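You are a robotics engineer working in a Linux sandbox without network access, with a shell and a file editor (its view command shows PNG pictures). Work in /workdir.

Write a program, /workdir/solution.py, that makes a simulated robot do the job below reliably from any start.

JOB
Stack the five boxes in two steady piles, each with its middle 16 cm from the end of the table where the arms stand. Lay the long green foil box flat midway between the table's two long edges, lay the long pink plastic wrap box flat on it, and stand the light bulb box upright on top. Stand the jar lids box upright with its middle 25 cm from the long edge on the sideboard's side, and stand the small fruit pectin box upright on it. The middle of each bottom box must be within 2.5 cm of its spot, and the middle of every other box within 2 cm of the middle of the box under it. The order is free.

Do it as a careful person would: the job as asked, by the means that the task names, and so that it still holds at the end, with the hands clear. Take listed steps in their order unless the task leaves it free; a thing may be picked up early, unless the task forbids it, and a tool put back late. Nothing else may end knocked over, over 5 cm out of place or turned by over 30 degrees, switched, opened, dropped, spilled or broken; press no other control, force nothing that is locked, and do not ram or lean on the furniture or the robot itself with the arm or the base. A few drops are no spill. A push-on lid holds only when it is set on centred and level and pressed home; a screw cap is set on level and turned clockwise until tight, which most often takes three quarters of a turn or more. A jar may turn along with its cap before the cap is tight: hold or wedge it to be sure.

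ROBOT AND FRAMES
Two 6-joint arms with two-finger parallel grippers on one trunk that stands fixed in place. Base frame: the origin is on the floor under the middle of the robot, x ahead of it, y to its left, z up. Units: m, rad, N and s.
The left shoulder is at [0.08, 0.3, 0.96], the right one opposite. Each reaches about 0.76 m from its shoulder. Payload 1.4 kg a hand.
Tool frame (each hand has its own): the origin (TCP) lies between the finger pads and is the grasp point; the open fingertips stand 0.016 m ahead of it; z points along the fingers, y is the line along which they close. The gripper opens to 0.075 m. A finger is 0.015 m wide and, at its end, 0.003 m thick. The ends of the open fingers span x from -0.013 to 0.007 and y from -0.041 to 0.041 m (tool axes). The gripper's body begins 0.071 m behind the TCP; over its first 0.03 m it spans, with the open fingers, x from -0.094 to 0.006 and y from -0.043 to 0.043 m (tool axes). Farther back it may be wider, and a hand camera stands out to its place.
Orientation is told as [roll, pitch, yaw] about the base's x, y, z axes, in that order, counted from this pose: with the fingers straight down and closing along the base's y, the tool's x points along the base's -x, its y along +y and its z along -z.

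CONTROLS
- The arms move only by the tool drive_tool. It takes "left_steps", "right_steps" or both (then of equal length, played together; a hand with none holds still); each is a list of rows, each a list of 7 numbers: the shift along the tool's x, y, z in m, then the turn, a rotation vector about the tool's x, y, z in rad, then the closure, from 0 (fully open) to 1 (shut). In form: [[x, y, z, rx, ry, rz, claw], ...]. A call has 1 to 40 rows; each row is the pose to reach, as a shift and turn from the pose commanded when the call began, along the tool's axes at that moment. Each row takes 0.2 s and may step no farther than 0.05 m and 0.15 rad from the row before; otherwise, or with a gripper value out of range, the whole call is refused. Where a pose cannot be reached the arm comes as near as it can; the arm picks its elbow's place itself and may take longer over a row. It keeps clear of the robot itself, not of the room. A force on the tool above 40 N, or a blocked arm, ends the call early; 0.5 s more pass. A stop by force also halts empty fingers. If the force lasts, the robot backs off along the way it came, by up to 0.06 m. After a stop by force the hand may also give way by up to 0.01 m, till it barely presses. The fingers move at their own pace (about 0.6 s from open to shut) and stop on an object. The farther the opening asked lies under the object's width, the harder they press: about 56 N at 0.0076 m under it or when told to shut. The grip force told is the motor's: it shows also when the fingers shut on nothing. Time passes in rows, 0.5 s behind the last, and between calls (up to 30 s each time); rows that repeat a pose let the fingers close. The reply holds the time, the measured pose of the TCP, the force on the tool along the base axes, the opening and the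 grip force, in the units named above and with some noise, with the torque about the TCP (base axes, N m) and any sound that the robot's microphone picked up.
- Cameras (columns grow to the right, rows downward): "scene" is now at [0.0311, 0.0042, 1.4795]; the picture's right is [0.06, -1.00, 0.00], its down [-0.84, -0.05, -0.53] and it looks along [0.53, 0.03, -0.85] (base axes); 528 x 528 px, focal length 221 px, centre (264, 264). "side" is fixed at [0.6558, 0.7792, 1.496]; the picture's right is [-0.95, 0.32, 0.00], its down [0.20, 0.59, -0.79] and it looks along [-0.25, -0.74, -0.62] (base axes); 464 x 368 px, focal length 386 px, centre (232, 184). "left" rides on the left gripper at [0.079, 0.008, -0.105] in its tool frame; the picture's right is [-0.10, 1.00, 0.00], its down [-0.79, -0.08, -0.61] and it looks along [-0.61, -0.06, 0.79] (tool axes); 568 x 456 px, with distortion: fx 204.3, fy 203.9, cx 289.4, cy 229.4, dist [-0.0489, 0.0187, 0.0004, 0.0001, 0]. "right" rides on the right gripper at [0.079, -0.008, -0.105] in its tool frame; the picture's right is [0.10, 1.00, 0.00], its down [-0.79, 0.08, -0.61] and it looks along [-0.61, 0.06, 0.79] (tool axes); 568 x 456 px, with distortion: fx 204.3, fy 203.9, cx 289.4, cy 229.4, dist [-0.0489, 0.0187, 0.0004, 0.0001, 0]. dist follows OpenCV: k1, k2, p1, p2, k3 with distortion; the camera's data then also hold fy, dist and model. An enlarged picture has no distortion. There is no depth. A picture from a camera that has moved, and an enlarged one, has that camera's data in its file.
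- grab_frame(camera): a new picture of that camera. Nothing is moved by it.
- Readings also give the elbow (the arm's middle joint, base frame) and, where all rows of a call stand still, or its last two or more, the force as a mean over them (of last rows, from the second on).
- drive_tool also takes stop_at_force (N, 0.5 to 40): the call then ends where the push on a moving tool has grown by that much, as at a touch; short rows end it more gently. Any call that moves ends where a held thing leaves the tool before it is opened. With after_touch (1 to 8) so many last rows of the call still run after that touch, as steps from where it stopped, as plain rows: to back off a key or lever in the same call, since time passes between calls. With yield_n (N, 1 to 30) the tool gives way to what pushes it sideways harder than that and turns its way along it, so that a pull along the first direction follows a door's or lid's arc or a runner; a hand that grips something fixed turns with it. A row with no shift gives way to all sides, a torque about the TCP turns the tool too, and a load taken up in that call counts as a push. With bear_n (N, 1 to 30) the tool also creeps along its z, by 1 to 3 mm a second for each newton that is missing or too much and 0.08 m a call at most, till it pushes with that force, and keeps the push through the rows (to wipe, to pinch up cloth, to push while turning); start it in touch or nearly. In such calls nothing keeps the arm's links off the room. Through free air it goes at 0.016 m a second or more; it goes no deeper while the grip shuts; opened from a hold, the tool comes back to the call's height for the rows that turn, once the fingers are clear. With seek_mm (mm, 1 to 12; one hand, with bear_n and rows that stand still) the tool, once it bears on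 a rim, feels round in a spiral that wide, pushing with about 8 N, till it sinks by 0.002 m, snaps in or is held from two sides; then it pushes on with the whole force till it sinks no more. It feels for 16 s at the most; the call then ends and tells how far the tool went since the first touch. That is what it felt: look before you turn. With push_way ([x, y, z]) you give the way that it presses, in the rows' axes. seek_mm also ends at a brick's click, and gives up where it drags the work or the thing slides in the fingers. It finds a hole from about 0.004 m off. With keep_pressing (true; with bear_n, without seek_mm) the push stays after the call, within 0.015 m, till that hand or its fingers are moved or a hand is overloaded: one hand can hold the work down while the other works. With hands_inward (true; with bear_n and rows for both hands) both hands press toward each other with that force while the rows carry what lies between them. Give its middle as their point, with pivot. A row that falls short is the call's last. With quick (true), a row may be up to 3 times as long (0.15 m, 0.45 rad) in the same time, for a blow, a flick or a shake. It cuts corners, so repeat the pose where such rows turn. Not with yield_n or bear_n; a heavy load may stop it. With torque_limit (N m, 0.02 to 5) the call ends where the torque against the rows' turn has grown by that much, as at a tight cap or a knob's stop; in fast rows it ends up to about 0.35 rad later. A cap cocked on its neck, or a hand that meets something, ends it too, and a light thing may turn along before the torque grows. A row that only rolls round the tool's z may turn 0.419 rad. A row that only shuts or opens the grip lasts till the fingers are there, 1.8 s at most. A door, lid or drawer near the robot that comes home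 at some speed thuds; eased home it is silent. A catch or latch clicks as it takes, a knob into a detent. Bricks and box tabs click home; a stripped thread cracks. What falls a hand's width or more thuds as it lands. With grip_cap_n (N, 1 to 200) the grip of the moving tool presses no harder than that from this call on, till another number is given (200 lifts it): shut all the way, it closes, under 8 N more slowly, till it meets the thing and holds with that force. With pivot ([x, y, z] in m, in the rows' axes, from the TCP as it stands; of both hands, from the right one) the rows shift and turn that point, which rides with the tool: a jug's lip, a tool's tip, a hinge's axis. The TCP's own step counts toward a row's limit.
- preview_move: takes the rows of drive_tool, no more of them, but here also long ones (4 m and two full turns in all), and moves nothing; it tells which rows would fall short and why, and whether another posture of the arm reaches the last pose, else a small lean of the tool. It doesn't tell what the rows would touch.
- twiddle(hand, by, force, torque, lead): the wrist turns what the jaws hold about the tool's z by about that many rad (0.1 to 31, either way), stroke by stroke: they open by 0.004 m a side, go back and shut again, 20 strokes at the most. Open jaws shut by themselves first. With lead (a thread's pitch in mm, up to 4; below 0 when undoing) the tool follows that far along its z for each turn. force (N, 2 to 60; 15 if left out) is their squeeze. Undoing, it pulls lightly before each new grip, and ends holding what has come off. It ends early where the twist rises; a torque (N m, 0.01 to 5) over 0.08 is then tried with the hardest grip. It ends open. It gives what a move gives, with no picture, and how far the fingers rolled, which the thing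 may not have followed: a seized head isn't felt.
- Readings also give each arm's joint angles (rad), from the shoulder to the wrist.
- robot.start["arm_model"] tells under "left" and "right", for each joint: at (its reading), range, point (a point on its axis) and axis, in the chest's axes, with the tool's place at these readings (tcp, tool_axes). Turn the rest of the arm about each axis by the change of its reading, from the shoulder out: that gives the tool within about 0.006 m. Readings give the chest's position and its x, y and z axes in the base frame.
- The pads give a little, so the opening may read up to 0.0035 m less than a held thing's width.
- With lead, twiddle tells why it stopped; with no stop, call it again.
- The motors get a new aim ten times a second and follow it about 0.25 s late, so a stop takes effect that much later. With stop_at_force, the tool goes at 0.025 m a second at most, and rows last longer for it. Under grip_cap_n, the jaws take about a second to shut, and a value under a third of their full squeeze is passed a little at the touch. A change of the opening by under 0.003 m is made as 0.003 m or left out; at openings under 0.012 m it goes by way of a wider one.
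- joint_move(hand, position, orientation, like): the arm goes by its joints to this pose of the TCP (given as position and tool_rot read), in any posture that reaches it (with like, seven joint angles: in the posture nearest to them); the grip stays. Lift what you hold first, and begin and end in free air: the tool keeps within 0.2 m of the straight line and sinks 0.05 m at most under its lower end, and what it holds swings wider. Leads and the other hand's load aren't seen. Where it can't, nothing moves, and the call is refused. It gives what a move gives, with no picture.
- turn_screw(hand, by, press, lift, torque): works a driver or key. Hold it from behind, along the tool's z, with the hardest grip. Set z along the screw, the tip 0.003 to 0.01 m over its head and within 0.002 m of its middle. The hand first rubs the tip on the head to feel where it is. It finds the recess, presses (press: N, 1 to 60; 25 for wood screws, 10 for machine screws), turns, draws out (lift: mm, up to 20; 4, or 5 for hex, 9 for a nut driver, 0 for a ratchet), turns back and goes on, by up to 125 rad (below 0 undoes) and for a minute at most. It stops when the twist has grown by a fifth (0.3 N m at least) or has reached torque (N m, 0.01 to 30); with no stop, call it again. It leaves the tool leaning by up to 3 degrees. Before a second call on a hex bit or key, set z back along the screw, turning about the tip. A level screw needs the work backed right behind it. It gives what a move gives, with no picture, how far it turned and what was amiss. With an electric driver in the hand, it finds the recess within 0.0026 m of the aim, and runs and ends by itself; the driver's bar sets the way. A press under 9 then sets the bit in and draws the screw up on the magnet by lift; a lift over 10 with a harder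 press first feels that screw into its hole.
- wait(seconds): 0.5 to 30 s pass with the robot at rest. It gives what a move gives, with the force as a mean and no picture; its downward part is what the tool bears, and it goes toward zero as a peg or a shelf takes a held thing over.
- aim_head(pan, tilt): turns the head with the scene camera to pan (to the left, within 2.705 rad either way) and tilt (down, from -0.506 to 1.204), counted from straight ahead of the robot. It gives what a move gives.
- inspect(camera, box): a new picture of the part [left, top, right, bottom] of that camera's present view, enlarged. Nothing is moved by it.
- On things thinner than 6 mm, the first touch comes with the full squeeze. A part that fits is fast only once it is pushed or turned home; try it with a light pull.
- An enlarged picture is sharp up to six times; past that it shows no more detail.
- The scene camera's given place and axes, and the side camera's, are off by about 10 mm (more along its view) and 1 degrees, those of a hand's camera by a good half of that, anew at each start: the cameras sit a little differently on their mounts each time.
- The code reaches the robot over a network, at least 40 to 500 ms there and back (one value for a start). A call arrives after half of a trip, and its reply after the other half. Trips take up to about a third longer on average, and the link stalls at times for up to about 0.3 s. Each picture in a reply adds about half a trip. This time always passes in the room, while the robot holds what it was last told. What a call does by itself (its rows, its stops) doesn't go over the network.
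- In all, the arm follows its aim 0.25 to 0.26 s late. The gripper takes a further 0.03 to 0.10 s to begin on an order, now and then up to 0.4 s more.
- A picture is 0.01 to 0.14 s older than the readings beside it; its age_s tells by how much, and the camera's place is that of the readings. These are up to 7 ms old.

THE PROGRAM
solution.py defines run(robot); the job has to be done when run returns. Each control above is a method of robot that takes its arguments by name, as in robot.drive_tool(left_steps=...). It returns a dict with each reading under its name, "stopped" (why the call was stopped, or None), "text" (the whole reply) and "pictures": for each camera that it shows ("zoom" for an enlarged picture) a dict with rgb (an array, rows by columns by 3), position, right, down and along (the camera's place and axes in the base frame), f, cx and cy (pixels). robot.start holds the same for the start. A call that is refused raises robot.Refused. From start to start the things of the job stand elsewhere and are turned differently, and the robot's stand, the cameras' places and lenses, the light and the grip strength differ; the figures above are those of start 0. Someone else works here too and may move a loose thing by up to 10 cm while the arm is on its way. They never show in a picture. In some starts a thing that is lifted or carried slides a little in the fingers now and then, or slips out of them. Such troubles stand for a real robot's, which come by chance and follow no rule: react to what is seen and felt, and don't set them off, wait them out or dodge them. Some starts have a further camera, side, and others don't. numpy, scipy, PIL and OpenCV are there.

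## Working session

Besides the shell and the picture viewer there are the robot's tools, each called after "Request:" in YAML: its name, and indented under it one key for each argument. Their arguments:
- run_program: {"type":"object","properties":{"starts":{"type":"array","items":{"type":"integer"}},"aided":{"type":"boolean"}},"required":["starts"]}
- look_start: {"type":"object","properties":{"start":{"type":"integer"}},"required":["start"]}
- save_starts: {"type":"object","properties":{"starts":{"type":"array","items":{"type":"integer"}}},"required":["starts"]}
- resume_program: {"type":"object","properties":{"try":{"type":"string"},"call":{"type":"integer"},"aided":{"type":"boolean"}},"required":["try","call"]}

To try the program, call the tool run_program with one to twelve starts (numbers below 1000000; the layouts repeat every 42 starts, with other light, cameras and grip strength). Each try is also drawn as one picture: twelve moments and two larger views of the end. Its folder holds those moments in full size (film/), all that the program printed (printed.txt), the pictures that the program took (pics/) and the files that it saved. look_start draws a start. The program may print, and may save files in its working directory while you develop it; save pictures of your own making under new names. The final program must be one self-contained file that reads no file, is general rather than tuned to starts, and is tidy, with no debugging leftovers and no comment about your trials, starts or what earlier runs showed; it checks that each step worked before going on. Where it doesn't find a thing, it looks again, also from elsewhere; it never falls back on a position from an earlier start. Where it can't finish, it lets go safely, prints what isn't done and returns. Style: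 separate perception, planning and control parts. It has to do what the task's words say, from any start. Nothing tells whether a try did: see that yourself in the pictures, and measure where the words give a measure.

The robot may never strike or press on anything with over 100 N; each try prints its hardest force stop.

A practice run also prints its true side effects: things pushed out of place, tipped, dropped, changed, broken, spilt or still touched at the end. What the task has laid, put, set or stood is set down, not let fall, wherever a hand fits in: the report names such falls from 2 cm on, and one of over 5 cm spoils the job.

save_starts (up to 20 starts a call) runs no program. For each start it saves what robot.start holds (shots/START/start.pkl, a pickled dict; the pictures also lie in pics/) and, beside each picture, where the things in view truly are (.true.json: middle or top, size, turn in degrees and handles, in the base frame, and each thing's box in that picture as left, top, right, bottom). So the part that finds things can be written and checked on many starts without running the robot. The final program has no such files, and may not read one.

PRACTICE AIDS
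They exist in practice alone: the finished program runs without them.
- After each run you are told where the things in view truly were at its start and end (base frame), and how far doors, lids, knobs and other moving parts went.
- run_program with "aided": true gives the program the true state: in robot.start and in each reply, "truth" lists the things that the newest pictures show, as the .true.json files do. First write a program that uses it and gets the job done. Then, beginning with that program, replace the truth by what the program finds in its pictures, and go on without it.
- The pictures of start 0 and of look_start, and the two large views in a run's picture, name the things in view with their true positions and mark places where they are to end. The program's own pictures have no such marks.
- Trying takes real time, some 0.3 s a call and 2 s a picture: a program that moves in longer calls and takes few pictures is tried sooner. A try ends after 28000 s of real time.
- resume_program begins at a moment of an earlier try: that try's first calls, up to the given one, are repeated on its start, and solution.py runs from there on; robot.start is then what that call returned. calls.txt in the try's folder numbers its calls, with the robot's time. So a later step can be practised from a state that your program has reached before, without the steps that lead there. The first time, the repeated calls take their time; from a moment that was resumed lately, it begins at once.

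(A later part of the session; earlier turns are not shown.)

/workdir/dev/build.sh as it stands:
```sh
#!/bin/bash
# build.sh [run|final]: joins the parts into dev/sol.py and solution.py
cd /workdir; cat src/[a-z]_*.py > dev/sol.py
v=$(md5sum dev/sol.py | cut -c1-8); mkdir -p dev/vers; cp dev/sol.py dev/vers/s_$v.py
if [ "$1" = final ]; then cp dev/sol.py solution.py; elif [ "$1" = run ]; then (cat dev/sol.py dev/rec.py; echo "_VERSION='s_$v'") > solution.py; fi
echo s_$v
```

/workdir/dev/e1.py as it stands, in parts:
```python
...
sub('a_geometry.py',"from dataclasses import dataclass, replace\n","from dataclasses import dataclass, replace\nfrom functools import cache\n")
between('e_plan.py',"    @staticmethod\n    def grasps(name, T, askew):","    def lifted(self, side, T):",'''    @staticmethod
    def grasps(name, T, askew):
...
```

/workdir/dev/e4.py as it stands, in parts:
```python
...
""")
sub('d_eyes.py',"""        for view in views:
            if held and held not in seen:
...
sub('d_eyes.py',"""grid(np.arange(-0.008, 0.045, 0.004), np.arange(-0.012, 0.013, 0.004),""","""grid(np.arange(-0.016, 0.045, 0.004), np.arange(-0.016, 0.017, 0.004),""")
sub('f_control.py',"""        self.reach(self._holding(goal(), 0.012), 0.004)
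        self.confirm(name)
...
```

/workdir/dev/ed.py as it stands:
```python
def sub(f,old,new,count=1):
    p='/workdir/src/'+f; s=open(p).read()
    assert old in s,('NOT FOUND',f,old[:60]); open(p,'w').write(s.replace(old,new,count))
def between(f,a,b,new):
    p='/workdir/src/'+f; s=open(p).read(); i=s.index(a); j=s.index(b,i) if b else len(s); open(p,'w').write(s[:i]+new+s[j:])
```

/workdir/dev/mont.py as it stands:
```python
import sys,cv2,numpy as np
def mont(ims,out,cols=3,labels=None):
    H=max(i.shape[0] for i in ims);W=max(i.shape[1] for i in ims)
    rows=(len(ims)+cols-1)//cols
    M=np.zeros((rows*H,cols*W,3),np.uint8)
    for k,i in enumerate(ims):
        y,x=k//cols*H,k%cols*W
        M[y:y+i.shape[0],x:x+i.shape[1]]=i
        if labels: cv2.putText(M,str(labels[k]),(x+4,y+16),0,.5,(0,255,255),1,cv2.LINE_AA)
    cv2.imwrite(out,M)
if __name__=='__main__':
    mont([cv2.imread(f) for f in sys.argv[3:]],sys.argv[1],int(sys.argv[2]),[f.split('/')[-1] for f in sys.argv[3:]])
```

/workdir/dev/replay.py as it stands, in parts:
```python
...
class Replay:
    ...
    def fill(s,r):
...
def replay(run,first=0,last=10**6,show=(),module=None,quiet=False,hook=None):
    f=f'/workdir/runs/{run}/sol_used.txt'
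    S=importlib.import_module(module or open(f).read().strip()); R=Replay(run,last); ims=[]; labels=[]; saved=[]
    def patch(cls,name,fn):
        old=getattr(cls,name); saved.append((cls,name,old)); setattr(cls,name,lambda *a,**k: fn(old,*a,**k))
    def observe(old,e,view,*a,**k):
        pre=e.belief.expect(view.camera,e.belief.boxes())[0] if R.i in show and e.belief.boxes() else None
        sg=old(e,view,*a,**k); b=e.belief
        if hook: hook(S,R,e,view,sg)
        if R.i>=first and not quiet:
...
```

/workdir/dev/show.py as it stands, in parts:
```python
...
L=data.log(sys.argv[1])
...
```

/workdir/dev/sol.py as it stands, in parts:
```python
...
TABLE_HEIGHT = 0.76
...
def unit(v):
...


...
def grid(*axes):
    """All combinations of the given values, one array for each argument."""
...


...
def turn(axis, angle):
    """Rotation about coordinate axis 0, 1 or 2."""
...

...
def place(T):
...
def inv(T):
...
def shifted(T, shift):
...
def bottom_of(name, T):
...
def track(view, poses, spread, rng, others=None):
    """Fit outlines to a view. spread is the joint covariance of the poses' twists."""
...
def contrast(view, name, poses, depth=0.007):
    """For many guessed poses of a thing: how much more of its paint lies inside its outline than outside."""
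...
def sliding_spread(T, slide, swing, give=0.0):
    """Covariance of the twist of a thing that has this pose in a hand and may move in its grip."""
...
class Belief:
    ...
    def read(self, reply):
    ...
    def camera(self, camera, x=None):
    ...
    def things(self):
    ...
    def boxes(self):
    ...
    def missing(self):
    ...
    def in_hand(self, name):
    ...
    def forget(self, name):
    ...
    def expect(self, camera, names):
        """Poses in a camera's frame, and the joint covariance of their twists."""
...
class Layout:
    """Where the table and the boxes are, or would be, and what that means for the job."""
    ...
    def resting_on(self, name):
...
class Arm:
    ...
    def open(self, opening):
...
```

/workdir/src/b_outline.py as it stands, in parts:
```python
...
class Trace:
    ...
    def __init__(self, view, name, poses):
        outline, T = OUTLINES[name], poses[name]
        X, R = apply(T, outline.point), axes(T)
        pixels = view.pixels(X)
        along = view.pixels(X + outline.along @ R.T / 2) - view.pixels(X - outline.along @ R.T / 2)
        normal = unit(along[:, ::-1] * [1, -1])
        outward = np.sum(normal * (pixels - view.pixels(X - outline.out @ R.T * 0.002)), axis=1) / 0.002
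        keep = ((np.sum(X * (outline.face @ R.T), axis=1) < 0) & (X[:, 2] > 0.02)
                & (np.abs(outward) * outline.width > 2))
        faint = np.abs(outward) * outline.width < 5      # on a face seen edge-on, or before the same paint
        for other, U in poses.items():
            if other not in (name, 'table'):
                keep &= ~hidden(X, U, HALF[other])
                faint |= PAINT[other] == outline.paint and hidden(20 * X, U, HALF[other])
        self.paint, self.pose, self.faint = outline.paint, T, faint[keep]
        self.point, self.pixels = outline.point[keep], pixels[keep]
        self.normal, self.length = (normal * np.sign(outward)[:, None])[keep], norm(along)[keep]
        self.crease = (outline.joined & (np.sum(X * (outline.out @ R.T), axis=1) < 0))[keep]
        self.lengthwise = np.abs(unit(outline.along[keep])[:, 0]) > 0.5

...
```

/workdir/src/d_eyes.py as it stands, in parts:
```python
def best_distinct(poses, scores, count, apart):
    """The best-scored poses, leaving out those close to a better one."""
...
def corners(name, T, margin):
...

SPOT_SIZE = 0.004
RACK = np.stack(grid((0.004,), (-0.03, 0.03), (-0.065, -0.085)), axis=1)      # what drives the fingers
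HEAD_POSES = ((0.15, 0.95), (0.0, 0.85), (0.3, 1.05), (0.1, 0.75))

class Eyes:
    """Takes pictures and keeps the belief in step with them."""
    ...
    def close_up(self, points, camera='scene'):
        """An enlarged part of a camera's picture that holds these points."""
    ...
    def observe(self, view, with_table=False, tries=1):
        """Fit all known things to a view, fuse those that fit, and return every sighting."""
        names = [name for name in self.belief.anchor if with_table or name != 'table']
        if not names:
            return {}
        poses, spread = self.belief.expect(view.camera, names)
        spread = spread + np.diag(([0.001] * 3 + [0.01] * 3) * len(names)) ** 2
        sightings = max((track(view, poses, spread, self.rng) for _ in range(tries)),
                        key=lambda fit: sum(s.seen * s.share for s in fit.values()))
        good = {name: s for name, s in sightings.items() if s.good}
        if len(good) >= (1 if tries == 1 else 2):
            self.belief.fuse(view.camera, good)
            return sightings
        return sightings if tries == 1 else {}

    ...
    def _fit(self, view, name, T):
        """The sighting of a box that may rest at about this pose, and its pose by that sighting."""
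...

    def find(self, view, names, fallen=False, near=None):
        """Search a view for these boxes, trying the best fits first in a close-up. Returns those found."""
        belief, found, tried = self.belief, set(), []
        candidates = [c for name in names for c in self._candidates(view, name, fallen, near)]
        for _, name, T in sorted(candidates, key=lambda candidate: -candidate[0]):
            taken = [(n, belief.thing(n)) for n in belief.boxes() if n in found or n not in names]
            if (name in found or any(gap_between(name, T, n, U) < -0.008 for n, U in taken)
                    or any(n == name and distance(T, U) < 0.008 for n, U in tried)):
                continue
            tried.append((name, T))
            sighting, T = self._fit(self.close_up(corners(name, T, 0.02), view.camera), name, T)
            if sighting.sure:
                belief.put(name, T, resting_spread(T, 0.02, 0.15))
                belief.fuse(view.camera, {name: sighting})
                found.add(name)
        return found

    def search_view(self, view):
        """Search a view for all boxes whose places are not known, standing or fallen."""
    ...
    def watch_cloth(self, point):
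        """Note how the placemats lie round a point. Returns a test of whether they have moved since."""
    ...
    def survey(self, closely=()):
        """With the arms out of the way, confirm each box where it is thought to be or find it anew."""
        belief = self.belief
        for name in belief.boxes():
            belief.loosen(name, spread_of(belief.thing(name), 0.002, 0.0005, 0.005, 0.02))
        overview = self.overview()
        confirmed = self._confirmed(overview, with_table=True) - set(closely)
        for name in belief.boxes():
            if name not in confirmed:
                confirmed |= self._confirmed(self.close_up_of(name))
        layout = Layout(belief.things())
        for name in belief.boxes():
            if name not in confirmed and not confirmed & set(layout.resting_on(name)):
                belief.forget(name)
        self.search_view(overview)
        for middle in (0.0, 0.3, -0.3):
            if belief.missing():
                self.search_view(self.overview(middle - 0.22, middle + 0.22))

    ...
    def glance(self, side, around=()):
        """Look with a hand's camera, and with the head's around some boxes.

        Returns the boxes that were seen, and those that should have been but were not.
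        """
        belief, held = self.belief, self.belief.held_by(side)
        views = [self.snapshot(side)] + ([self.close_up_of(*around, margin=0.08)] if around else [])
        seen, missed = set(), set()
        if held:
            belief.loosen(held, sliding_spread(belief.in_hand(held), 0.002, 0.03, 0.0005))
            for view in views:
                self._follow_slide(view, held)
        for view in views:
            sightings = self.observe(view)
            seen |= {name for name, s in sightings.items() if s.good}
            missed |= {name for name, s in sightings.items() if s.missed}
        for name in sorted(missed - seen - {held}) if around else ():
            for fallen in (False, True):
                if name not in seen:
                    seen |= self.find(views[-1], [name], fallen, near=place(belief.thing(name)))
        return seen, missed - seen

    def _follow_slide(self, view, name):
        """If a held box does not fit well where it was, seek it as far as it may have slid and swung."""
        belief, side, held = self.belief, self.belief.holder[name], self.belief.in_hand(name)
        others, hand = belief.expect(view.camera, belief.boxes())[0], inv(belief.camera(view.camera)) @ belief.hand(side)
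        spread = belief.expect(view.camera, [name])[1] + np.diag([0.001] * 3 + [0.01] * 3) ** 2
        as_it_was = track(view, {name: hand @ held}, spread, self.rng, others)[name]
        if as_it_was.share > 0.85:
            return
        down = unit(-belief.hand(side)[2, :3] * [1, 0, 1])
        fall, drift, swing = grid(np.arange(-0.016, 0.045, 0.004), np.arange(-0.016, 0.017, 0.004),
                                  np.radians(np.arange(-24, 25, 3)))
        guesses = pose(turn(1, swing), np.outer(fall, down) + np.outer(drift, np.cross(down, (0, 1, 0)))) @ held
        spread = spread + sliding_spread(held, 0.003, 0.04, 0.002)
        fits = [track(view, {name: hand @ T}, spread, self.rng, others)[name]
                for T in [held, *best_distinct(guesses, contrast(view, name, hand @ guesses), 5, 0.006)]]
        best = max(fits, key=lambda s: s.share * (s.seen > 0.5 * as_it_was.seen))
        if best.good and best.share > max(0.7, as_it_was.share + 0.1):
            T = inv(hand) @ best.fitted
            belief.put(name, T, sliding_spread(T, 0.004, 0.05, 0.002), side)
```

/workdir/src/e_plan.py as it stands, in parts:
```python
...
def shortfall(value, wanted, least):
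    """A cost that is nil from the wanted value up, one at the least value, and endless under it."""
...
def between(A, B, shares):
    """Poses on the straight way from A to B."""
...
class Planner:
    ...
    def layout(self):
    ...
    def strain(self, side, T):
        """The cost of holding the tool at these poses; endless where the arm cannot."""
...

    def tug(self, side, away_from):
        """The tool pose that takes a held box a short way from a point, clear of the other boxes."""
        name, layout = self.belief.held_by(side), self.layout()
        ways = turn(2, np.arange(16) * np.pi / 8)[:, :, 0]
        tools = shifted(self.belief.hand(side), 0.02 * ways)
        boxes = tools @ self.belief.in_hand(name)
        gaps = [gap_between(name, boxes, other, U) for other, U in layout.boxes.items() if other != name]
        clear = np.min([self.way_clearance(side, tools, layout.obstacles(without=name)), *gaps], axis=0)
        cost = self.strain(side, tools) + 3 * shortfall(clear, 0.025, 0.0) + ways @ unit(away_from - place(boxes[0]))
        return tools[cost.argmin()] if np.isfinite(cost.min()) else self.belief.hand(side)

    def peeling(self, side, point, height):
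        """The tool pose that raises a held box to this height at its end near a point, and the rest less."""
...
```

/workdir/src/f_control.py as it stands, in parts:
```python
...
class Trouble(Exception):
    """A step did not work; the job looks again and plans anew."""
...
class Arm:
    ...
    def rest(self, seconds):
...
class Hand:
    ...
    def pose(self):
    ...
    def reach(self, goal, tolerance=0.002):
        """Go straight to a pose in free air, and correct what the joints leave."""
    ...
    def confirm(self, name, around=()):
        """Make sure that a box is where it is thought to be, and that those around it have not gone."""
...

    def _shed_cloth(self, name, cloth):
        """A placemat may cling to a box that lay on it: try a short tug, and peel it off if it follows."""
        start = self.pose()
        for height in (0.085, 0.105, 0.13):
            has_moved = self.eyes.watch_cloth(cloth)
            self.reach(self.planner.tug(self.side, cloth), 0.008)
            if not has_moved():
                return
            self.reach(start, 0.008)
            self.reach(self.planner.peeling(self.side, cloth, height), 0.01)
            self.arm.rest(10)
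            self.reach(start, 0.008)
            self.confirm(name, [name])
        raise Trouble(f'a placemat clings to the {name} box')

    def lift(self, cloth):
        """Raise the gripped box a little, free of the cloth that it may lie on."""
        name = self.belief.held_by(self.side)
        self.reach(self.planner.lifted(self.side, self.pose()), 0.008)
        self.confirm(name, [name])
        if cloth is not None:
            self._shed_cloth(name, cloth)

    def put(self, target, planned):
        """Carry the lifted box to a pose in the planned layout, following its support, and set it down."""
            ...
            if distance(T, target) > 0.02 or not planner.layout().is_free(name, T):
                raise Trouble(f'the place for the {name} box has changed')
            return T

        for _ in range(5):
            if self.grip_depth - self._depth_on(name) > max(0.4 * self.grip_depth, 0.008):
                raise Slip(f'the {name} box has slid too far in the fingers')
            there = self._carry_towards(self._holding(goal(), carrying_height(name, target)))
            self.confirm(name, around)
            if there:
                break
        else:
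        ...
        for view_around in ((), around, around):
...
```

```bash
cd /workdir/dev; cat slides.py; cat > /tmp/e.py <<'EOF'
from ed import *
sub('d_eyes.py',"""            for view in views:
                self._follow_slide(view, held)
""","""            self._follow_slide(views, held)
""")
between('d_eyes.py',"    def _follow_slide(",None,'''    def _fit_held(self, view, name, T, leeway):
        """The sighting of a box that may be held at about this pose, and its pose in the hand by that."""
        belief = self.belief
        hand = inv(belief.camera(view.camera)) @ belief.hand(belief.holder[name])
        others, spread = belief.expect(view.camera, belief.boxes())[0], belief.expect(view.camera, [name])[1]
        sighting = track(view, {name: hand @ T}, spread + MODEL_SPREAD + leeway, self.rng, others)[name]
        return sighting, inv(hand) @ sighting.fitted

    def _follow_slide(self, views, name):
        """If a held box does not fit all views where it was, seek it as far as it may have slid and swung."""
        belief, side, held = self.belief, self.belief.holder[name], self.belief.in_hand(name)
        leeway = sliding_spread(held, 0.003, 0.04, 0.002)
        before = {view: self._fit_held(view, name, held, 0.0)[0] for view in views}
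        before = {view: sighting for view, sighting in before.items() if sighting.seen > 40}

        def share(view, sighting):
            return sighting.share * (sighting.seen > 0.5 * before[view].seen)

        down = unit(-belief.hand(side)[2, :3] * [1, 0, 1])
        fall, drift, swing = grid(np.arange(-0.016, 0.045, 0.004), np.arange(-0.016, 0.017, 0.004),
                                  np.radians(np.arange(-24, 25, 3)))
        guesses = pose(turn(1, swing), np.outer(fall, down) + np.outer(drift, np.cross(down, (0, 1, 0)))) @ held
        best, to_beat = None, np.sum([sighting.share + 0.05 for sighting in before.values()]) + 0.03
        for view in [view for view, sighting in before.items() if sighting.share < 0.85]:
            scores = contrast(view, name, inv(belief.camera(view.camera)) @ belief.hand(side) @ guesses)
            for guess in [held, *best_distinct(guesses, scores, 5, 0.006)]:
                sighting, T = self._fit_held(view, name, guess, leeway)
                if share(view, sighting) > 0.7:
                    total = sum(share(v, sighting if v is view else self._fit_held(v, name, T, leeway)[0]) for v in before)
                    if total > to_beat:
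                        best, to_beat = T, total
        if best is not None:
            belief.put(name, best, sliding_spread(best, 0.004, 0.05, 0.002), side)
''')
sub('d_eyes.py',"spread = spread + np.diag(([0.001] * 3 + [0.01] * 3) * len(names)) ** 2","spread = spread + np.kron(np.eye(len(names)), MODEL_SPREAD)")
sub('d_eyes.py',"SPOT_SIZE = 0.004\n","SPOT_SIZE = 0.004\nMODEL_SPREAD = np.diag([0.001] * 3 + [0.01] * 3) ** 2      # what a fit may always stray from the belief\n")
between('f_control.py',"    def _shed_cloth(","    def lift(",'''    def _drags(self, cloth, way):
        """Whether the placemat follows the held box on a short way."""
        has_moved = self.eyes.watch_cloth(cloth)
        self.reach(self.planner.tug(self.side, cloth, way), 0.008)
        return has_moved()

    def _peel(self, cloth):
        """Raise the box's end in stages, so that a clinging placemat drops off by its own weight."""
        for height in (0.09, 0.11, 0.135):
            self.reach(self.planner.peeling(self.side, cloth, height), 0.01)
            self.arm.rest(15)

''')
sub('f_control.py',"""        if cloth is not None:
            self._shed_cloth(name, cloth)
""","""        lifted = self.pose()
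        if cloth is not None and self._drags(cloth, 0.016):
            self.reach(lifted, 0.008)
            self._peel(cloth)
            self.reach(lifted, 0.008)
            self.confirm(name, [name])
            if self._drags(cloth, 0.05):
                raise Trouble(f'a placemat clings to the {name} box')
""")
sub('e_plan.py',"def tug(self, side, away_from):","def tug(self, side, away_from, way):")
sub('e_plan.py',"""        ways = turn(2, np.arange(16) * np.pi / 8)[:, :, 0]
        tools = shifted(self.belief.hand(side), 0.02 * ways)""","""        headings = turn(2, np.arange(16) * np.pi / 8)[:, :, 0]
        tools = shifted(self.belief.hand(side), way * headings)""")
sub('e_plan.py',"""        cost = self.strain(side, tools) + 3 * shortfall(clear, 0.025, 0.0) + ways @ unit(away_from - place(boxes[0]))
""","""        cost = (self.strain(side, tools) + 3 * shortfall(clear, 0.025, 0.0)
                + headings @ unit(away_from - place(layout.boxes[name])))
""")
EOF
PYTHONPATH=. python3 /tmp/e.py; ./build.sh
```

```text
import sys,glob,os,data
from sol import *
np.set_printoptions(precision=0,suppress=True,linewidth=200)
for run in sorted(glob.glob('../runs/'+sys.argv[1]+'*')):
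    L=data.log(os.path.basename(run)); tool={}; held=None; tr={}; out=[]; t=0
    for i,(n,kw,r) in enumerate(L):
        if isinstance(r,str): continue
        if 't' in r: tool={h:tool_pose(r[h+'_position'],r[h+'_tool_rot']) for h in SIDES}; t=r['t']; last=r
        if r['pictures']: tr.update({data.short[x['name']]:x for x in r.get('truth',[]) if x['name'] in data.short and 'centre' in x})
        if n=='drive_tool':
            h='left' if 'left_steps' in kw else 'right'
            if 'grip_cap_n' in kw:
                name=min(tr,key=lambda k:norm(np.array(tr[k]['centre'])-place(tool[h]))); held=(h,name); ref=apply(inv(tool[h]),np.array([tr[name]['centre']]))[0]; t0=t
            elif held and held[0]==h and kw[h+'_steps'][-1][6]<1: held=None
        elif held and r['pictures'] and any(data.short.get(x['name'])==held[1] for x in r['truth']):
            h,name=held; p=apply(inv(tool[h]),np.array([tr[name]['centre']]))[0]
            if norm(p-ref)>.005: out.append(f"{name}@{i} t+{t-t0:.0f} {axes(tool[h])@(p-ref)*1000} tilt{tr[name]['tilt']} h{(tr[name]['foot_top_z'][0]-.76)*1000:.0f} F{last[h+'_gripper_force']}")
            ref=p
    if out: print(run[8:],' | '.join(out))
s_7ccb70d4
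```

```bash
cd /workdir/runs; ls -d 0{10,11,12,13,14,21,22}_* | wc -l; grep -H "slipped out" 0{10,11,12,13,14,21,22}_*/printed.txt | sed 's/printed.txt:Planning anew://' ; grep -h "Planning anew" 0{12,13,14,21,22}_*/printed.txt | sed -E 's/(foil|wrap|lids|pectin|bulbs)/X/; s/(left|right)/S/' | sort | uniq -c | sort -rn; cd ../dev; export OMP_NUM_THREADS=1; python3 slides.py 021; python3 slides.py 022
```

```text
69
012_start9/ the lids box slipped out of the fingers.
014_start36/ the wrap box slipped out of the fingers.
014_start59/ the wrap box slipped out of the fingers.
022_start55/ the wrap box slipped out of the fingers.
022_start55/ the wrap box slipped out of the fingers.
     14 Planning anew: the X box has slid too far in the fingers.
     13 Planning anew: the X box has been moved.
     12 Planning anew: the X box is not where it was.
      7 Planning anew: the S hand has no way to where it should go.
      5 Planning anew: the fingers did not close on the X box.
      5 Planning anew: the X box slipped out of the fingers.
      3 Planning anew: there is no room for the fingers at the X box.
      3 Planning anew: the X box does not rest in its place.
      2 Planning anew: the S arm met something on its way.
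021_start19 bulbs@235 t+13 [6. 6. 0.] tilt0 h27 F8.1
021_start42 foil@58 t+10 [-4. -4.  1.] tilt0 h22 F29.6 | lids@130 t+14 [ 2.  0. -7.] tilt2 h18 F23.5 | pectin@164 t+2 [  3.   1. -17.] tilt0 h5 F15.0 | pectin@204 t+13 [ 2. -1. -7.] tilt2 h93 F14.9
021_start43 lids@133 t+16 [ 1. -6. -2.] tilt1 h22 F19.3 | bulbs@220 t+11 [  5.   7. -20.] tilt0 h4 F9.0 | bulbs@251 t+8 [ 2.  3. -5.] tilt3 h136 F12.2
021_start44 lids@179 t+15 [-1. -8. -2.] tilt0 h20 F19.9
021_start46 lids@168 t+14 [ 1. -7. -4.] tilt1 h20 F18.6
021_start47 foil@57 t+8 [ 3. -4. -6.] tilt2 h20 F31.8 | bulbs@228 t+9 [ 1. -1. -7.] tilt1 h17 F12.1
021_start48 wrap@131 t+8 [ 1. 10. -4.] tilt1 h89 F34.6 | bulbs@239 t+12 [ 6.  7. -5.] tilt1 h20 F8.2 | bulbs@242 t+18 [ 1.  7. -1.] tilt0 h141 F7.6
021_start49 bulbs@232 t+13 [-1.  4. -4.] tilt1 h15 F10.2
021_start50 foil@93 t+10 [-1.  3. -4.] tilt1 h27 F31.5
021_start52 lids@166 t+10 [-7.  8. -0.] tilt1 h24 F19.7 | bulbs@266 t+2 [ 0. -1. -6.] tilt3 h17 F10.6
021_start61 foil@70 t+7 [-3. -4.  3.] tilt1 h21 F35.1 | bulbs@263 t+12 [5. 5. 0.] tilt0 h28 F10.9
022_start19 foil@106 t+32 [-4. -7.  5.] tilt1 h20 F30.1 | lids@186 t+20 [-3.  0.  6.] tilt2 h0 F18.2 | bulbs@250 t+11 [6. 4. 0.] tilt0 h29 F11.4
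022_start54 lids@136 t+2 [-3.  0. -9.] tilt0 h14 F22.6 | lids@142 t+13 [-2. -5.  0.] tilt1 h20 F23.0 | bulbs@224 t+3 [ -1.   3. -21.] tilt0 h1 F8.7 | bulbs@257 t+12 [-6.  3.  0.] tilt1 h20 F12.5
022_start55 wrap@53 t+2 [ -1.  -1. -14.] tilt1 h8 F30.1 | lids@243 t+12 [-0. -6.  0.] tilt1 h21 F18.3
022_start56 bulbs@202 t+10 [-3. -1.  5.] tilt0 h24 F7.5
022_start58 foil@109 t+11 [-3. -4. -2.] tilt0 h17 F30.8
022_start60 lids@167 t+10 [ 4. -9.  2.] tilt1 h20 F19.7 | bulbs@239 t+11 [-5.  5.  1.] tilt0 h24 F10.8
022_start61 foil@104 t+30 [-3. -5.  3.] tilt1 h18 F30.8 | bulbs@249 t+11 [ 6.  5. -1.] tilt1 h25 F7.8
022_start62 foil@94 t+11 [  1.  -1. -28.] tilt0 h0 F31.0 | pectin@211 t+2 [  0.   2. -20.] tilt0 h4 F15.6 | pectin@247 t+8 [ 1. -2. -6.] tilt2 h127 F15.2
022_start65 foil@60 t+10 [-3. -4.  2.] tilt0 h21 F34.2 | lids@237 t+9 [  8. -12.   5.] tilt1 h20 F19.4 | pectin@273 t+7 [ 1. -5.  1.] tilt0 h39 F15.3
022_start66 bulbs@250 t+2 [ 4.  3. -2.] tilt4 h16 F8.3
```

```bash
cd /workdir/dev; cat > /tmp/e.py <<'EOF'
from ed import *
sub('d_eyes.py',"""            sighting, T = self._fit(self.close_up(corners(name, T, 0.02), view.camera), name, T)
            if sighting.sure:
""","""            close_up = self.close_up(corners(name, T, 0.02), view.camera)
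            sighting, T = self._fit(close_up, name, T)
            if sighting.sure and not self._fits_better_on_table(close_up, name, T, sighting):
""")
sub('d_eyes.py',"""    def find(self, view, names""",'''    def _fits_better_on_table(self, view, name, T, sighting):
        """Whether a box that seems to rest on another one may rather be farther off, on the table."""
        height, ray = bottom_of(name, T) - TABLE_HEIGHT, place(T) - place(self.belief.camera(view.camera))
        return height > 0.01 and self._fit(view, name, shifted(T, -height * ray / ray[2]))[0].share > sighting.share

    def find(self, view, names''')
between('d_eyes.py',"        layout = Layout(belief.things())\n","        for middle in (0.0","""        if set(belief.boxes()) - confirmed:
            confirmed |= self.find(overview, belief.missing())      # a fallen box may cover one that does not show
        layout = Layout(belief.things())
        for name in belief.boxes():
            if name not in confirmed and not confirmed & set(layout.resting_on(name)):
                belief.forget(name)
        self.search_view(overview)
""")
EOF
PYTHONPATH=. python3 /tmp/e.py; ./build.sh; export OMP_NUM_THREADS=1 OPENBLAS_NUM_THREADS=1; cat > sv.py <<'EOF'
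"""sv.py RUN call: runs the old program up to a survey at this call, then the new survey on synthetic close-ups"""
import sys,importlib,numpy as np,replay,data,cv2,sol
np.set_printoptions(precision=0,suppress=True,linewidth=200)
run,at=sys.argv[1],int(sys.argv[2]); st={}
S=importlib.import_module(open(f'/workdir/runs/{run}/sol_used.txt').read().strip())
def hook(S,R,e,view,sg): st['R']=R
old=S.Eyes.survey
def survey(e,closely=()):
    if st['R'].i<at-1: return old(e,closely)
    R=st['R']; e.__class__=sol.Eyes
    class Rob:
        def inspect(s,camera,box):
            c=[(np.abs(np.array(k['box'])-box).sum(),i) for i,(n,k,r) in enumerate(R.L) if n=='inspect' and at<=i<at+7 and k['camera']==camera]
            print('inspect',box,min(c)); return R.fill(R.L[min(c)[1]][2])
    e.robot=Rob(); of=sol.Eyes._fit
    def fit(e,v,n,T):
        r=of(e,v,n,T); print('  fit',n,sol.place(r[1])*1000,round(r[0].seen),round(r[0].share,2)); return r
    sol.Eyes._fit=fit
    e.survey(closely); print({n:sol.place(T)*1000 for n,T in e.belief.things().items()}); raise replay.End
S.Eyes.survey=survey
replay.replay(run,quiet=True,hook=hook)
EOF
(timeout 500 python3 sv.py 022_start55 201 2>&1 | tail -30 > /tmp/a.txt & timeout 500 python3 replay.py 022_start62 86 107 -m sol > /tmp/b.txt 2>&1 & wait); cat /tmp/a.txt /tmp/b.txt; python3 show.py 022_start62 86 107 foil
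```

```text
s_6bedda0c
Planning anew: the wrap box has slid too far in the fingers.
[dev] cloth {'wrap': 'left'} 0.0
156 STOP stopped in row 12 (left hand): the held thing left the tool; the commanded pose is now the measured one None
Planning anew: the wrap box slipped out of the fingers.
Planning anew: there is no room for the fingers at the wrap box.
195 STOP stopped in row 11 (left hand): the held thing left the tool; the commanded pose is now the measured one None
Planning anew: the wrap box slipped out of the fingers.
inspect [97, 94, 442, 439] (np.int64(0), 201)
inspect [210, 227, 319, 335] (np.int64(0), 202)
  fit wrap [468.  71. 834.] 155 1.0
  fit wrap [470.  71. 834.] 163 1.0
  fit wrap [525.  72. 834.] 145 0.27
  fit wrap [549.  73. 834.] 142 0.27
  fit wrap [573.  74. 834.] 138 0.3
  fit wrap [574.  80. 785.] 121 0.38
  fit wrap [598.  80. 785.] 118 0.4
  fit wrap [542.  79. 785.] 133 0.42
inspect [206, 215, 316, 325] (np.int64(10), 203)
  fit wrap [468.  71. 834.] 612 0.9
  fit wrap [510.  77. 785.] 452 0.53
{'table': array([1142.,   61.,  744.]), 'lids': array([ 508., -249.,  805.]), 'pectin': array([ 342., -160.,  810.]), 'bulbs': array([437., 406., 817.]), 'foil': array([452.,  57., 784.]), 'wrap': array([468.,  71., 834.])}
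89 l l98/100 w231/44[-5. -5. -1.]t0/0 f*319/100[-7. -5. -0.]t0/0
89 s p127/100 l269/97 f*85/100[-6. -5. -0.]t0/0
[dev] cloth {'foil': 'left'} 0.0
95 l l126/95 w461/62 f*386/100[ 1. -6. -2.]t1/0
95 s w241/100 f*84/97[-4. -5. -2.]t1/0
DIVERGED 98 grab_frame drive_tool
86 drive t187.1 l rows3 p[556.   1. 794.] w48.9 g33.4 F[ 5. -4.  2.] {'grip_cap_n': 35}
87 drive t190.2 l rows11 p[556.   1. 816.] w48.9 g33.8 F[ 0.  0. -4.] 
88 grab_ t0.0  T[586.   0. 805.] tilt0
89 inspe t0.0  T[586.   0. 805.] tilt0
90 inspe t0.0  T[586.   0. 805.] tilt0
91 drive t194.5 l rows6 p[540.  13. 815.] w48.9 g33.7 F[ 11. -10.  -4.] 
92 inspe t0.0  T[570.  12. 803.] tilt1
93 drive t197.8 l rows9 p[485.  96. 823.] w48.5 g31.0 F[ 7. -5. -2.] 
94 grab_ t0.0  T[516.  94. 785.] tilt0
95 inspe t0.0  T[516.  95. 785.] tilt0
96 drive t202.7 l rows7 p[461. 104. 830.] w48.5 g31.5 F[ 4. -1. -4.] 
97 drive t204.5 l rows4 p[462. 102. 832.] w48.5 g31.7 F[-1.  1. -3.] 
98 grab_ t0.0  T[495. 104. 794.] tilt1
99 drive t207.3 l rows3 p[467.  98. 836.] w48.5 g31.4 F[ 1.  1. -2.] 
100 drive t209.2 l rows5 p[459. 101. 830.] w48.5 g31.3 F[-2.  2. -1.] 
101 drive t210.9 l rows4 p[463. 100. 834.] w48.5 g31.2 F[-7.  4. -2.] 
102 drive t213.1 l rows6 p[465. 100. 822.] w48.5 g30.9 F[-6.  2.  1.] {'stop_at_force': 18}
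103 drive t214.4 l rows2 p[466.  99. 822.] w48.5 g30.8 F[-2.  0.  3.] 
104 drive t215.7 l rows2 p[468.  98. 822.] w48.5 g31.1 F[-2.  1.  6.] 
105 grab_ t0.0  T[501.  96. 785.] tilt0
106 inspe t0.0  T[501.  96. 785.] tilt0
107 grab_ t0.0  T[501.  96. 785.] tilt0
```

```bash
cd /workdir/dev; export OMP_NUM_THREADS=1 OPENBLAS_NUM_THREADS=1; (timeout 500 python3 replay.py 022_start65 40 175 > /tmp/a.txt 2>&1 & (timeout 280 python3 replay.py 022_start63 40 110 -m sol > /tmp/b.txt 2>&1;  timeout 280 python3 replay.py 022_start54 60 75 -m sol >> /tmp/b.txt 2>&1 ) & wait); cut -c1-150 /tmp/a.txt; echo; tail -22 /tmp/b.txt
```

```text
44 l f488/100 l698/100 w410/87
47 l f484/100 l560/100 w334/82
47 s f91/100 p435/100 l538/94
49 feel miss [-1. -0.  2.] 0.4deg F [-1.  0.  0.]
50 l f328/100 l252/75 w242/98
55 l l302/74 w347/79 f*299/100[ 1.  6. -1.]t3/3
55 s p491/100 l531/94 w42/100 f*98/100[ 1.  6. -1.]t3/3
[dev] cloth {'foil': 'left'} 0.0
61 l l42/100 w346/96 f*286/92[-1.  5. -1.]t0/0
61 s w113/98 f*120/100[-1.  5. -1.]t0/0
64 l w435/91 f*288/92[-0.  5. -2.]t0/0
65 feel miss [-1. -0.  5.] 0.1deg F [-1. -0.  3.] gap 0.5
69 l w307/76 f*299/96[-1.  4. -1.]t0/0
69 s w147/89 f*119/98[-1.  4. -1.]t0/0
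72 l w328/77 f312/96
77 s t886/80 p233/99 l216/90 b314/89 w167/91 f162/100
78 s w664/97 f800/66
== 78 wrap left tilt 15 off 0 open 75 cost 0.8 from [571. 195. 784.] to [459. 105. 834.]
83 l w510/100 f477/100
86 l w530/100 f386/97
86 s w265/99 f469/71
87 feel miss [-1. -1.  0.] 0.2deg F [-8.  0.  0.]
88 l w396/94 f277/64
93 l f192/100 w*336/100[-3.  7.  0.]t1/1
93 s f463/68 w*243/100[-2.  7.  0.]t1/1
96 l f190/100 w*324/100[-3.  5. -0.]t1/1
96 s f387/77 w*213/100[-2.  6. -0.]t1/1
99 l l153/100 w*344/100[-1.  5. -1.]t1/1
99 s l146/100 f112/98 w*138/100[-1.  5. -1.]t1/1
102 l l120/100 w*344/100[-1.  6. -1.]t0/0
103 feel miss [0. 0. 4.] 0.2deg F [ 3. -2.  2.] gap -0.1
107 l l101/100 w*343/100[-1.  6. -2.]t0/0
107 s l70/100 f102/35[-0.  4. -1.]t0/0 w*140/97[-1.  6. -2.]t0/0
107 find scene ['foil'] (False,) ['near'] -> {}
107 find scene ['foil'] (True,) ['near'] -> {}
109 l l101/100 w*343/100[-1.  6. -2.]t0/0
109 s l70/100 f102/35[-1.  4. -1.]t0/0 w*140/96[-1.  5. -2.]t0/0
109 find scene ['foil'] (False,) ['near'] -> {}
109 find scene ['foil'] (True,) ['near'] -> {}
Planning anew: the foil box is not where it was.
112 l f230/99 w*343/100[-3.  6. -1.]t0/0
112 s f457/71 w*236/100[-3.  6. -1.]t0/0
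114 feel miss [0. 1. 4.] 0.2deg F [ 0. -0.  1.] gap 1.5
119 l f289/74 w409/97
124 s t883/79 p233/99 l216/93 b314/90 f162/100 w167/91
125 s b123/100 f709/93 w795/97
== 125 wrap left tilt 15 off 0 open 70 cost 0.8 from [572. 195. 784.] to [458. 105. 834.]
130 l f467/100 w522/100
133 l f414/99 w536/100
133 s f469/71 w264/97
134 feel miss [2. 1. 2.] 0.3deg F [-5. -0.  2.]
135 l f283/94 w411/95
140 l f228/95 w*342/100[-3.  6. -0.]t0/0
140 s f460/71 w*246/100[-3.  6. -1.]t0/0
143 l f191/100 w*344/100[-2.  5. -1.]t0/0
143 s f385/77 w*217/100[-2.  5. -1.]t0/0
146 l l152/100 w*344/100[-1.  5. -0.]t0/0
146 s l136/100 f112/73 w*145/100[-1.  5. -1.]t0/0
148 l l121/100 w*344/100[-1.  5. -1.]t0/0
150 feel miss [ 0. -0.  4.] 0.3deg F [-1.  0.  0.] gap -0.4
154 l l101/100 w*344/100[-0.  5. -2.]t0/0
154 s l63/81 f103/37[-1.  4. -1.]t0/0 w*147/81[-1.  5. -2.]t0/0
154 find scene ['foil'] (False,) ['near'] -> {}
154 find scene ['foil'] (True,) ['near'] -> {}
156 l l102/100 w*340/100[-0.  5. -2.]t0/0
156 s l63/87 f103/37[-1.  4. -1.]t0/0 w*146/76[-1.  5. -2.]t0/0
156 find scene ['foil'] (False,) ['near'] -> {}
156 find scene ['foil'] (True,) ['near'] -> {}
Planning anew: the foil box is not where it was.
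159 l f245/100 w*344/100[-2.  6. -1.]t1/0
159 s f460/70 w*247/100[-2.  6. -1.]t0/0
161 feel miss [ 0. -1.  4.] 0.2deg F [ 8. -2.  2.] gap 2.0
166 l f309/93 w406/95
171 s t886/79 p233/99 l217/93 b314/89 f162/100 w167/91
172 s b123/100 f709/93 w824/98
== 172 wrap left tilt 20 off 0 open 70 cost 1.0 from [573. 195. 784.] to [459. 105. 834.]

77 s b948/100 w840/98
== 77 foil right tilt 45 off -50 open 75 cost 3.7 from [ 653. -103.  786.] to [570. 113. 785.]
82 r p270/98 f462/98 l256/100 w202/91
85 r p237/100 f580/98 l140/100 w153/91
85 s p71/89 f148/100
87 feel miss [-0.  1.  1.] 0.3deg F [-8. -2.  3.]
88 r f84/100 l173/100
93 r l171/100
93 s p97/100 f*112/100[10. 13. -1.]t1/1
[dev] cloth {'foil': 'right'} 0.0
99 r b145/60 f*62/13[ 8. 15. -2.]t1/1
99 s b667/100 w379/98 f*88/83[10. 14. -1.]t1/1
102 r b142/100 f*60/83[  9.  12. -21.]t8/1
107 r f*60/100[ 13.  12. -19.]t1/7
107 s b681/96 w458/99 f*121/56[ 14.  15. -17.]t0/7
62 l l90/100 w445/98 f*364/92[  2. -10.  -1.]t0/0
62 s w449/97 f*133/98[ 2. -9. -1.]t0/0
65 l l91/100 w436/100 f*354/100[ 3. -9. -1.]t0/0
66 feel miss [0. 0. 5.] 0.3deg F [ 2. -0.  3.] gap 1.1
70 l l69/100 w415/81 f*355/100[ 4. -9. -2.]t0/0
70 s w439/97 f*132/59[ 3. -8. -2.]t0/0
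DIVERGED 71 grab_frame drive_tool
```

```bash
cd /workdir/dev; export OMP_NUM_THREADS=1 OPENBLAS_NUM_THREADS=1; (timeout 500 python3 replay.py 022_start63 200 103 -m sol -i 99,102 >/dev/null 2>&1; cp ../v/m.png /tmp/m1.png; timeout 500 python3 replay.py 022_start65 200 107 -i 107 > /dev/null 2>&1; cp ../v/m.png /tmp/m2.png); python3 -c "
import cv2,numpy as np
a=cv2.imread('/tmp/m1.png'); b=cv2.imread('/tmp/m2.png'); print(a.shape,b.shape)
b=np.pad(b,((0,0),(0,a.shape[1]-b.shape[1]),(0,0))); cv2.imwrite('../v/m.png',cv2.resize(np.vstack([a,b]),None,fx=.85,fy=.85,interpolation=cv2.INTER_AREA))"
```

```text
(528, 1704, 3) (528, 1136, 3)
```

View /workdir/v/m.png

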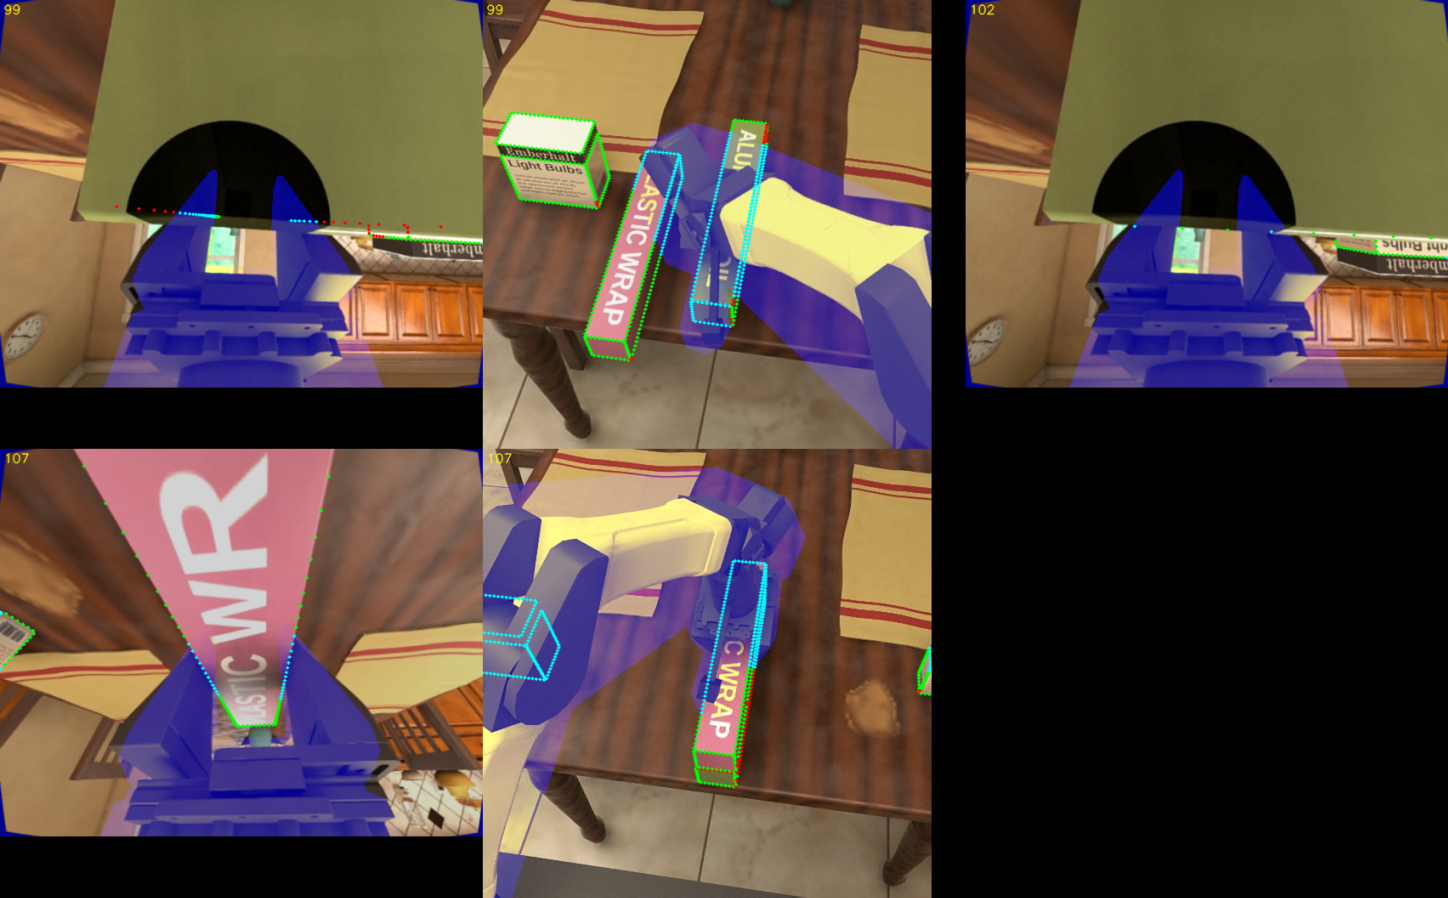

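```bash
cd /workdir/dev; cat > /tmp/e.py <<'EOF'
from ed import *
sub('d_eyes.py',"""        before = {view: sighting for view, sighting in before.items() if sighting.seen > 40}
""","""        before = {view: sighting for view, sighting in before.items() if sighting.seen > 40}
        if sum(sighting.seen for sighting in before.values()) < 120:
            return
""")
sub('f_control.py',"""        self.confirm(name, around)
        miss = place""","""        self.confirm(name, [name])
        miss = place""")
EOF
PYTHONPATH=. python3 /tmp/e.py; ./build.sh run; export OMP_NUM_THREADS=1 OPENBLAS_NUM_THREADS=1; (CLING=1 python3 mock.py 19 21 & timeout 280 python3 replay.py 022_start63 98 110 -m sol & wait)
```

```text
s_de009e39
19 Both piles stand.
    wL0 fL0 wL1 lR1 pR1 bL2 sim 506s calls 142 cpu 10s {} h [92, 90, 25, 129, 139]
21 Both piles stand.
    wL0 fR4 wL1 lR4 pR1 bL12 bL2 sim 556s calls 161 cpu 14s {'UNREACH': -4.5, 'left-bulbs': 1.4} h [85, 91, 134, 129, 139]
[dev] cloth {'foil': 'right'} 0.0
99 r b146/66 f*71/13[ 8. 15. -2.]t1/1
99 s b667/100 w379/98 f*88/83[10. 14. -1.]t1/1
102 r b142/100 f*60/83[  9.  12. -21.]t8/1
107 r b102/75 f*60/100[13. 13. -7.]t5/7
107 s b681/98 w458/99 f*142/76[14. 13. -3.]t7/7
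```

```bash
cd /workdir/dev; sed -i 's/(X\[:, 2\] > 0.02)/(X[:, 2] > 0.04)/' ../src/b_outline.py; ./build.sh run; export OMP_NUM_THREADS=1 OPENBLAS_NUM_THREADS=1; (timeout 280 python3 replay.py 022_start63 84 110 -m sol > /tmp/a.txt &  timeout 280 python3 replay.py 022_start66 40 130 -m sol | grep -E "==|\*|DIV" > /tmp/b.txt & wait); cat /tmp/a.txt /tmp/b.txt
```

```text
s_a9238561
85 r p237/100 f580/98 l140/100 w153/91
85 s p71/89 f148/100
87 feel miss [-0.  1.  1.] 0.3deg F [-8. -2.  3.]
88 r l173/100
DIVERGED 89 drive_tool grab_frame
== 42 wrap left tilt 5 off 0 open 75 cost 0.1 from [533. 142. 785.] to [527. 212. 785.]
57 l f364/60 b247/97 w*251/100[16. -9. -0.]t0/0
57 s f206/100 w*252/100[16. -9. -0.]t0/0
60 l f330/90 b587/86 w*251/100[18. -8. -1.]t1/0
60 s w*252/97[18. -8. -0.]t1/0
62 l f329/81 b563/81 w*251/100[16. -8. -0.]t0/0
67 l f319/96 b518/80 w*251/100[17. -9. -1.]t0/0
67 s w*245/97[18. -9. -1.]t0/0
== 76 foil right tilt 40 off -50 open 75 cost 3.5 from [646. -95. 786.] to [575.  91. 785.]
92 r l272/100 w100/76 f*167/99[ 14. -11.  -0.]t1/1
98 r b145/100 w196/82 f*166/96[15. -9. -1.]t1/1
98 s b498/98 w390/98 f*67/100[ 16. -10.  -1.]t1/1
100 r b138/100 w186/94 f*165/97[17. -9. -1.]t0/0
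105 r b132/100 w103/100 f*148/98[16. -9. -1.]t0/0
105 s b471/95 w384/98 f*81/91[17. -9. -1.]t0/0
== 114 wrap left tilt 25 off 0 open 70 cost 1.0 from [531. 210. 783.] to [578.  92. 835.]
DIVERGED 120 grab_frame drive_tool
```

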